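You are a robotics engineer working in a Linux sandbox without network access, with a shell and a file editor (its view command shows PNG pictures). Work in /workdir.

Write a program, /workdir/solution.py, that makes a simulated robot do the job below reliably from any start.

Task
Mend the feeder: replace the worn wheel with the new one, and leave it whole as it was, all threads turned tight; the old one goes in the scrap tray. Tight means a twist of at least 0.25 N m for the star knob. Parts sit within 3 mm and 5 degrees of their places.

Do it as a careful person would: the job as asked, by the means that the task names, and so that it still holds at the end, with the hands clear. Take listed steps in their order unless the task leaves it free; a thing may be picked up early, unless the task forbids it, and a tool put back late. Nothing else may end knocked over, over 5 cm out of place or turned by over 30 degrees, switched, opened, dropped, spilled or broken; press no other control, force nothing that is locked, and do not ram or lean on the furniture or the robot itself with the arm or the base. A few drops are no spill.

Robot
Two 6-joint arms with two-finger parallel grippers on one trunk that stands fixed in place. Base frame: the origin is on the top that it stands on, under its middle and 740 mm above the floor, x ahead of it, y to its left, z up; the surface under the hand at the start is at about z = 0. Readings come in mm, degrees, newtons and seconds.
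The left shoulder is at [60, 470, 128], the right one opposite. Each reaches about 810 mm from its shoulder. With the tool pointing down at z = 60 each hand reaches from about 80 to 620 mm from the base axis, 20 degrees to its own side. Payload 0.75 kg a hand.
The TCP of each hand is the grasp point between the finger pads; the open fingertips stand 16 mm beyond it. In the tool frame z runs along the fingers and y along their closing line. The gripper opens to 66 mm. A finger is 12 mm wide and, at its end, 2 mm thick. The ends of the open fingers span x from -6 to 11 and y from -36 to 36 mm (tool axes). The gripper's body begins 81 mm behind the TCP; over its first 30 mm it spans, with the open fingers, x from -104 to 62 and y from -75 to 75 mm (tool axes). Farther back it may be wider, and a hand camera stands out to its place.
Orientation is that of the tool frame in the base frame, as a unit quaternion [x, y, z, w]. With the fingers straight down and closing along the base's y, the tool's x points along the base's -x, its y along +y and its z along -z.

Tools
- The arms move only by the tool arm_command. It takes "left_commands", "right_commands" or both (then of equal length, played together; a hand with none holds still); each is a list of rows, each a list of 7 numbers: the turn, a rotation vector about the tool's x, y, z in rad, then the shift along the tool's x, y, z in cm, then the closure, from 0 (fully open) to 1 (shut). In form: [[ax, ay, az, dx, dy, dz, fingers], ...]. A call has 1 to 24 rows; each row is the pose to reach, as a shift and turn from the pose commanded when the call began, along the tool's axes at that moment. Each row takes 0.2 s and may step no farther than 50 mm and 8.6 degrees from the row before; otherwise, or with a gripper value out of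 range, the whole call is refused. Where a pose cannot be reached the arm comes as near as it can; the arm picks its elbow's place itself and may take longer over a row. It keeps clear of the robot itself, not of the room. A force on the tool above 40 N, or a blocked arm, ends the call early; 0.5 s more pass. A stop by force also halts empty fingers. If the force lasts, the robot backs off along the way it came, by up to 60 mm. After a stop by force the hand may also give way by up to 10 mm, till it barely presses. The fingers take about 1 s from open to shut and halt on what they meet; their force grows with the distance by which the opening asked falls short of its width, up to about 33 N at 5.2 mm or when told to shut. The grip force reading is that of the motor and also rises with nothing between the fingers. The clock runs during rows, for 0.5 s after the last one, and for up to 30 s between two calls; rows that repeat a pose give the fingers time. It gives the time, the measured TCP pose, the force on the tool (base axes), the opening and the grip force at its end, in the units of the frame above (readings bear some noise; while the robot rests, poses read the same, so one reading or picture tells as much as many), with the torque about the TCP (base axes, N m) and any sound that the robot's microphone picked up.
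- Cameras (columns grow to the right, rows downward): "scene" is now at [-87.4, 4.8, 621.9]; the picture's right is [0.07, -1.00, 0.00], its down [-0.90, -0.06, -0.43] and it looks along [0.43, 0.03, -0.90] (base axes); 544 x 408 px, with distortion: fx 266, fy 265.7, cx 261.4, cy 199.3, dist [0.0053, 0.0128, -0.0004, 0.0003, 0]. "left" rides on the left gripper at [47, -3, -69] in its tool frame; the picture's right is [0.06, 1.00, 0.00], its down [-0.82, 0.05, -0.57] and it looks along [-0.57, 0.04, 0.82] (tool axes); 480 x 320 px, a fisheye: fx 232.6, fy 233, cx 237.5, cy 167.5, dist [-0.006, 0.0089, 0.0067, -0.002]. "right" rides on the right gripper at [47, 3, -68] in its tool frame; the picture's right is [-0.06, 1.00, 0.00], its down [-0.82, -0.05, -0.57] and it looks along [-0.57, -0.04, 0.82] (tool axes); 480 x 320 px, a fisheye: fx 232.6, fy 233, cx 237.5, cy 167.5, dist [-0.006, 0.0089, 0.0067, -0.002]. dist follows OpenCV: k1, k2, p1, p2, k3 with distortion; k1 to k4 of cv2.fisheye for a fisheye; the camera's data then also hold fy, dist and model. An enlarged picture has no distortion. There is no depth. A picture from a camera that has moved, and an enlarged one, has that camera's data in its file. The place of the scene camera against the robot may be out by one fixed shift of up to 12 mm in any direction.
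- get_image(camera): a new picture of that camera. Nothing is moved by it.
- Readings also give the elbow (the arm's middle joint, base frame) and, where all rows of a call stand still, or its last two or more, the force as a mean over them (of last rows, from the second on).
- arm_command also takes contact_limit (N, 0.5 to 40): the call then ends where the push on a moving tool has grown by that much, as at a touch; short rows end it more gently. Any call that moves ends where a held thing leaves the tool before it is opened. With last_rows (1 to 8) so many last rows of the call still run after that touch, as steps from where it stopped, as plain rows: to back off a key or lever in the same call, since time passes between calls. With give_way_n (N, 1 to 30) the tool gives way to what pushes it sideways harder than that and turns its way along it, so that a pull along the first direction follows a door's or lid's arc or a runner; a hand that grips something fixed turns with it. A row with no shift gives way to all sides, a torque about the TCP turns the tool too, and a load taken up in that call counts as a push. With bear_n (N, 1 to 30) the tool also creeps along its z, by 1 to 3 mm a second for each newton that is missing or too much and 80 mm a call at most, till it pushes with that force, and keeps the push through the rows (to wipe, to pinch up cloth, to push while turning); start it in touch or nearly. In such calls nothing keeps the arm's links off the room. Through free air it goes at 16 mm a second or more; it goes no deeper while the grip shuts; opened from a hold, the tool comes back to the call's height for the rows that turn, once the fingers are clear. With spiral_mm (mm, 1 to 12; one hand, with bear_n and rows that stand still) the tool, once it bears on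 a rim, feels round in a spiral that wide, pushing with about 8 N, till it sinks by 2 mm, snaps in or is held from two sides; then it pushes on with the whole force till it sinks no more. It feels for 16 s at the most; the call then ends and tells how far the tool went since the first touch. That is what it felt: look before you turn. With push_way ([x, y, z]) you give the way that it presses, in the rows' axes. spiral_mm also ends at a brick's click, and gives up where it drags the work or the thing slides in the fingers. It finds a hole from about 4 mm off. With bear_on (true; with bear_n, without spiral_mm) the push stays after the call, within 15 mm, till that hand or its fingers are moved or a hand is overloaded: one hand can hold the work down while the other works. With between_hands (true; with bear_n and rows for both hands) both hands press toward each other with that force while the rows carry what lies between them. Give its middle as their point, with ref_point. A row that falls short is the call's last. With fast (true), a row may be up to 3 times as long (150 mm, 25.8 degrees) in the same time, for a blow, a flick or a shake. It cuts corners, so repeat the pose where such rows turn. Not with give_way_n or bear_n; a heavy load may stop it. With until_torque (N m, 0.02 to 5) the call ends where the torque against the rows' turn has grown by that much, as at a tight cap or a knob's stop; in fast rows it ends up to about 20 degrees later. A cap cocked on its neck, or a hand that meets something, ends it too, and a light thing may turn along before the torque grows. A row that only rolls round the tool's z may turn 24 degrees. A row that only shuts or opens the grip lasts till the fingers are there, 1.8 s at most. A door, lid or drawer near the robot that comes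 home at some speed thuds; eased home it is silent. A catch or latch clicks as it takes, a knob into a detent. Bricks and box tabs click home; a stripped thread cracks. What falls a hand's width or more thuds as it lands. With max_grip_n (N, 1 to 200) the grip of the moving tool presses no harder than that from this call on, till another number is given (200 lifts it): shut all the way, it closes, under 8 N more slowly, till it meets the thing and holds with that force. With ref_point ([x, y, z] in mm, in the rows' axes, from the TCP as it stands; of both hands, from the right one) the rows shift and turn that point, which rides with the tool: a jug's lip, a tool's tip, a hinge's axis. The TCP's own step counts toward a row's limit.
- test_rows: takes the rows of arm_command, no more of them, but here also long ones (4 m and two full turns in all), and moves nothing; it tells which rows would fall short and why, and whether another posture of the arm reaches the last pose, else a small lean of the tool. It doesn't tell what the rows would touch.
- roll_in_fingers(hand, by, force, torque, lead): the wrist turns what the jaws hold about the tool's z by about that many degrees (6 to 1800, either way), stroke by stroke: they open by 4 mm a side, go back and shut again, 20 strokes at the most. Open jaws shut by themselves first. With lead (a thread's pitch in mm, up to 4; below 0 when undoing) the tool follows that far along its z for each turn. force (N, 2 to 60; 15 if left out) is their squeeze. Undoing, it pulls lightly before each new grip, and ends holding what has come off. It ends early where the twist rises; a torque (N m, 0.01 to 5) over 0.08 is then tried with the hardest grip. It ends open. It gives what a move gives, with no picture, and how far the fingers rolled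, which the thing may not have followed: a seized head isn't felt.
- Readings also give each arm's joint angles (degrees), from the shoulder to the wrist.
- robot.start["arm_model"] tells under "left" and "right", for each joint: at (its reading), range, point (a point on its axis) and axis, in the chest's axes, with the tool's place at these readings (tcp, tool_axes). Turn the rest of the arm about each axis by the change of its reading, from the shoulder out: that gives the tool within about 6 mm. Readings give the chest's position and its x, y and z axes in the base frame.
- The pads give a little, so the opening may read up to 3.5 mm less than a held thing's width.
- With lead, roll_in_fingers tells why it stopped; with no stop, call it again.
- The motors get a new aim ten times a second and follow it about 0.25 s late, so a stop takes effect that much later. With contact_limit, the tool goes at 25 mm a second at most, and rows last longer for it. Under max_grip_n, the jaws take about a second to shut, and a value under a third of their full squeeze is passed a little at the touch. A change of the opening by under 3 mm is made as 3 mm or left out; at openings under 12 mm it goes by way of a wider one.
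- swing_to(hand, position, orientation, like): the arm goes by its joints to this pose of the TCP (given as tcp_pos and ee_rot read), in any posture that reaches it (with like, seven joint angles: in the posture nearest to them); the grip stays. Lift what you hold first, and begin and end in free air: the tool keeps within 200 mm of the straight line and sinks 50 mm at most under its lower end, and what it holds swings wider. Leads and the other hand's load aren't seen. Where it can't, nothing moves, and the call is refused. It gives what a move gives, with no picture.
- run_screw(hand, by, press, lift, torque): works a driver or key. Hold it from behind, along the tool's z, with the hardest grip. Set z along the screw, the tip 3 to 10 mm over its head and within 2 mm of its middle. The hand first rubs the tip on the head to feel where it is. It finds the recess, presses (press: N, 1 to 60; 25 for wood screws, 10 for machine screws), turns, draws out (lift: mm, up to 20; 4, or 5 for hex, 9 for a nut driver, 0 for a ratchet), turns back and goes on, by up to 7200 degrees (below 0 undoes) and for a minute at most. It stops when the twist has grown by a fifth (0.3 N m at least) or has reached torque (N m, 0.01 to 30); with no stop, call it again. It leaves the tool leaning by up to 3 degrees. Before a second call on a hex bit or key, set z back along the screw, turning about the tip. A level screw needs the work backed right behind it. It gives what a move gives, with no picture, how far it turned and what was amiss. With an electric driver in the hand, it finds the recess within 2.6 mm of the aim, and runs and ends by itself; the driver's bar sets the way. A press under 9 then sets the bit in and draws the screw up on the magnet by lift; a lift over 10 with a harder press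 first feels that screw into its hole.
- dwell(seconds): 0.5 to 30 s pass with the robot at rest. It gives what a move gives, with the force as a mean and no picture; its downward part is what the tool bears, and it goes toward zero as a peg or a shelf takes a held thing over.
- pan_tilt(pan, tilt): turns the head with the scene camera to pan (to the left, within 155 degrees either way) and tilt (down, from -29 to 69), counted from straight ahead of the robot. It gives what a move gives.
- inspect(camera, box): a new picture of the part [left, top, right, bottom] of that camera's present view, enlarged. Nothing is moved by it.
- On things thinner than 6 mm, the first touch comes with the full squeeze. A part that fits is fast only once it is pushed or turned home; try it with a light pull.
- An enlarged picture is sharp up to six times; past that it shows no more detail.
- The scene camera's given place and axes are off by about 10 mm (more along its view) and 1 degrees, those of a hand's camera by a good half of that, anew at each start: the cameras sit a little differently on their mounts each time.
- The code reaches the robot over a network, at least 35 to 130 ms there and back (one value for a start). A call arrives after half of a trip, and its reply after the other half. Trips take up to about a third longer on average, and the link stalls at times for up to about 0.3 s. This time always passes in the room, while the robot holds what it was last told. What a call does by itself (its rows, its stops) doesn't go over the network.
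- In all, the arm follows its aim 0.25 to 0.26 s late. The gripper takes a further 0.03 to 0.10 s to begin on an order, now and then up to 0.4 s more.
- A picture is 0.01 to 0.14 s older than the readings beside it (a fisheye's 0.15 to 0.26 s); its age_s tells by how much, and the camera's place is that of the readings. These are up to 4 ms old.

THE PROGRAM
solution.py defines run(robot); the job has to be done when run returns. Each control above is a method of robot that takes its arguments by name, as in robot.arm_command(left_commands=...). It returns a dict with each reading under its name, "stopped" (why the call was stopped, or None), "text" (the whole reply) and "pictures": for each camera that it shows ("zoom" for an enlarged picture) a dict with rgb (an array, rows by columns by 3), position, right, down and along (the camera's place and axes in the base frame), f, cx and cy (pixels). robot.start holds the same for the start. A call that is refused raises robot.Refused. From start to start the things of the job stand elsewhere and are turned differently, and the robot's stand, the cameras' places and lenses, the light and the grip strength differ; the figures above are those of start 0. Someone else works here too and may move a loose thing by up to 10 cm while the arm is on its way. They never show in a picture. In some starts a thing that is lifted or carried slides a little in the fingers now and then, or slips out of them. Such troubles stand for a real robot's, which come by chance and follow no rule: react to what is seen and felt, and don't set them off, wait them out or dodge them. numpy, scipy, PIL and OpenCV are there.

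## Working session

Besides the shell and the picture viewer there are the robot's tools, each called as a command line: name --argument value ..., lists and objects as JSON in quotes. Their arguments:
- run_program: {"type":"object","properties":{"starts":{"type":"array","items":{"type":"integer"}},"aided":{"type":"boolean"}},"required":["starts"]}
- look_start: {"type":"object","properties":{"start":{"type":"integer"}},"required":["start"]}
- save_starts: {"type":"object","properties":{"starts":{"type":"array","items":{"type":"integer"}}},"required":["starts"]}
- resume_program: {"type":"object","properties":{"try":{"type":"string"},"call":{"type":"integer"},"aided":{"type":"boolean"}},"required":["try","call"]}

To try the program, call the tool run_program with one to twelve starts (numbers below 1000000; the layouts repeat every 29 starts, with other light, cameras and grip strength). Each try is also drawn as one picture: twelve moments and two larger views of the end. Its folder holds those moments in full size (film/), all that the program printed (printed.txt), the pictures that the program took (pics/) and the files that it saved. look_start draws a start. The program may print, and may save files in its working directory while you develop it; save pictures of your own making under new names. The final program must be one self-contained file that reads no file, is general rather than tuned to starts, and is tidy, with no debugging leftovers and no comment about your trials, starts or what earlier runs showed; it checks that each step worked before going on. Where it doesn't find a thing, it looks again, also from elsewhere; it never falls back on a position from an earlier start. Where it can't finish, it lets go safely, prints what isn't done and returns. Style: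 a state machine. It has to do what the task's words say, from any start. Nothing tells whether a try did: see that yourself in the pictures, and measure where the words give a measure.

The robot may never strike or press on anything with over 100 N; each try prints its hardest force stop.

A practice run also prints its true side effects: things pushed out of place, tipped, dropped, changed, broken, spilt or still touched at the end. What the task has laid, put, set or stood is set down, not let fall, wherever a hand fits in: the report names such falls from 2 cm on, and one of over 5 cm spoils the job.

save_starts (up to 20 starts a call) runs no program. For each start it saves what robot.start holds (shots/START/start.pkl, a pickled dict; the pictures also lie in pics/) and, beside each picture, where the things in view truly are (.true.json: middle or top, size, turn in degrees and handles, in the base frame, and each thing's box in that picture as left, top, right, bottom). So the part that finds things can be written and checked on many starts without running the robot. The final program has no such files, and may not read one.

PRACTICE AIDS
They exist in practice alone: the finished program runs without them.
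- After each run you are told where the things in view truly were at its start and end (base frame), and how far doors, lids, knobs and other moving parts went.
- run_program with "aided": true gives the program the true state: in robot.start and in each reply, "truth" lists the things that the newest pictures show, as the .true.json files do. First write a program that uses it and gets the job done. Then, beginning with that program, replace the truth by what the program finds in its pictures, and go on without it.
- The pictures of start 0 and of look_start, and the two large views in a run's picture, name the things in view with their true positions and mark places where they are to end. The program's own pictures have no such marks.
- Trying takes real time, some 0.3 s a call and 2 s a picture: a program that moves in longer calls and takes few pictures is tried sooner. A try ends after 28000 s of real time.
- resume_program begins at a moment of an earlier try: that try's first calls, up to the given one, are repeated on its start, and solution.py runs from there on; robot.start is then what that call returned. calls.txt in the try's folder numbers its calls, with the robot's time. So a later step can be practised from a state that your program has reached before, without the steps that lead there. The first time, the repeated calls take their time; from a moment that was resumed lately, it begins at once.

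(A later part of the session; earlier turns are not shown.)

View /workdir/runs/038_start75/film.png

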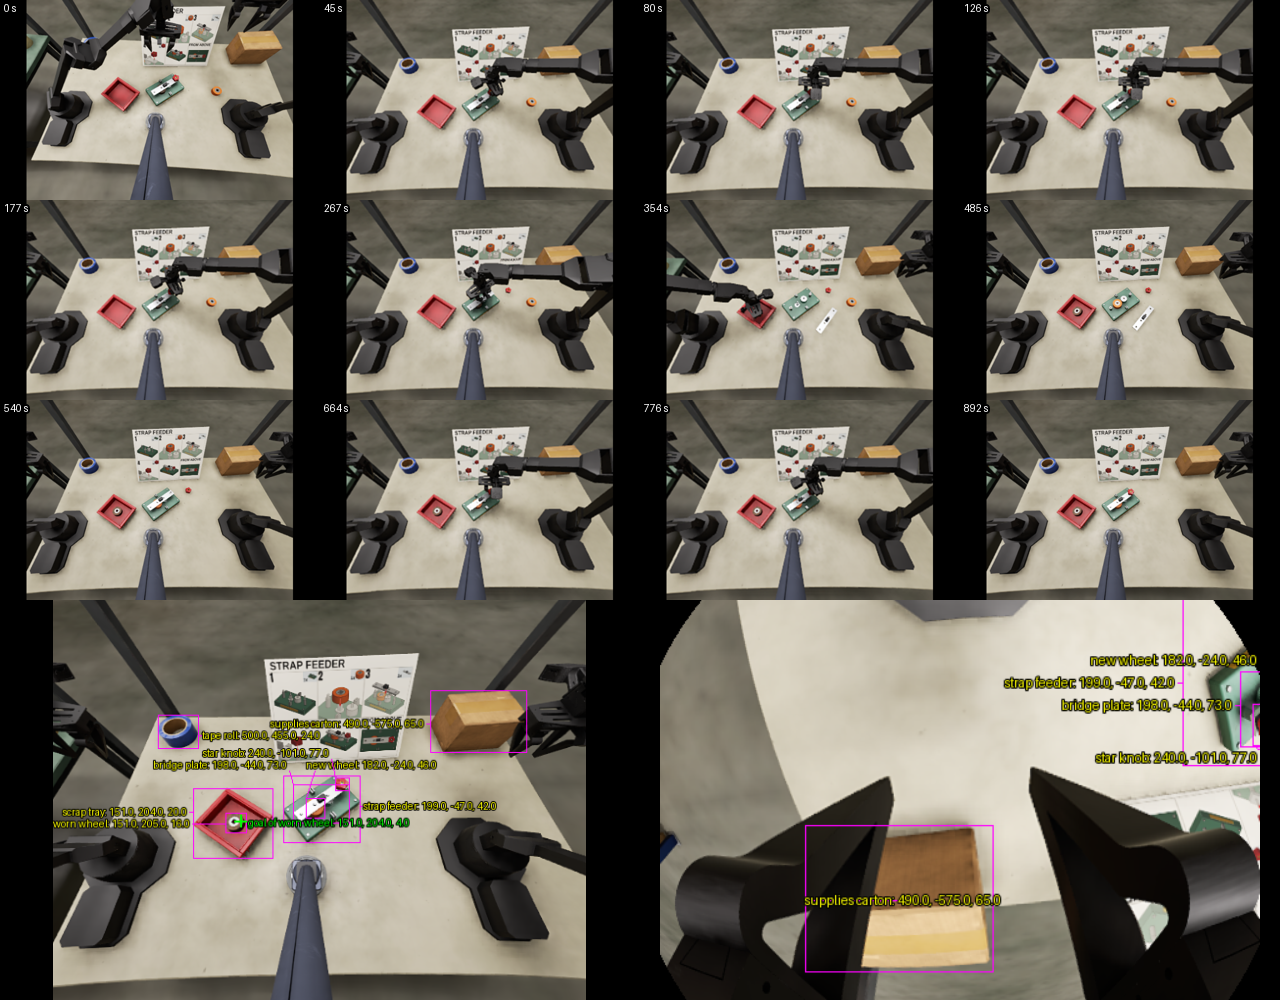

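View /tmp/a.png

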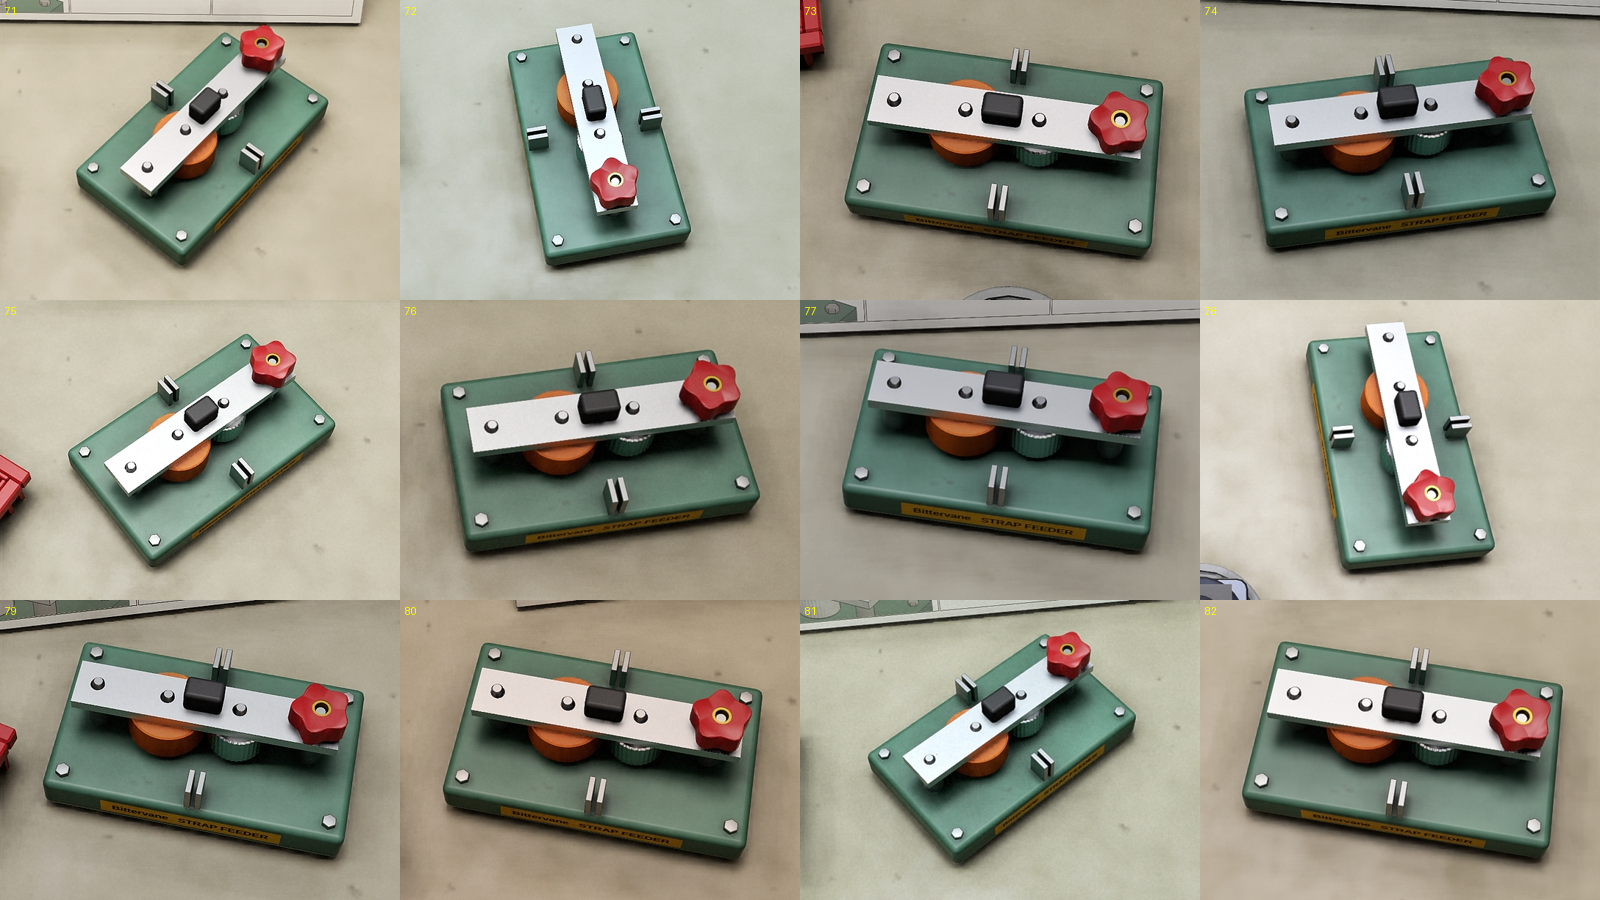

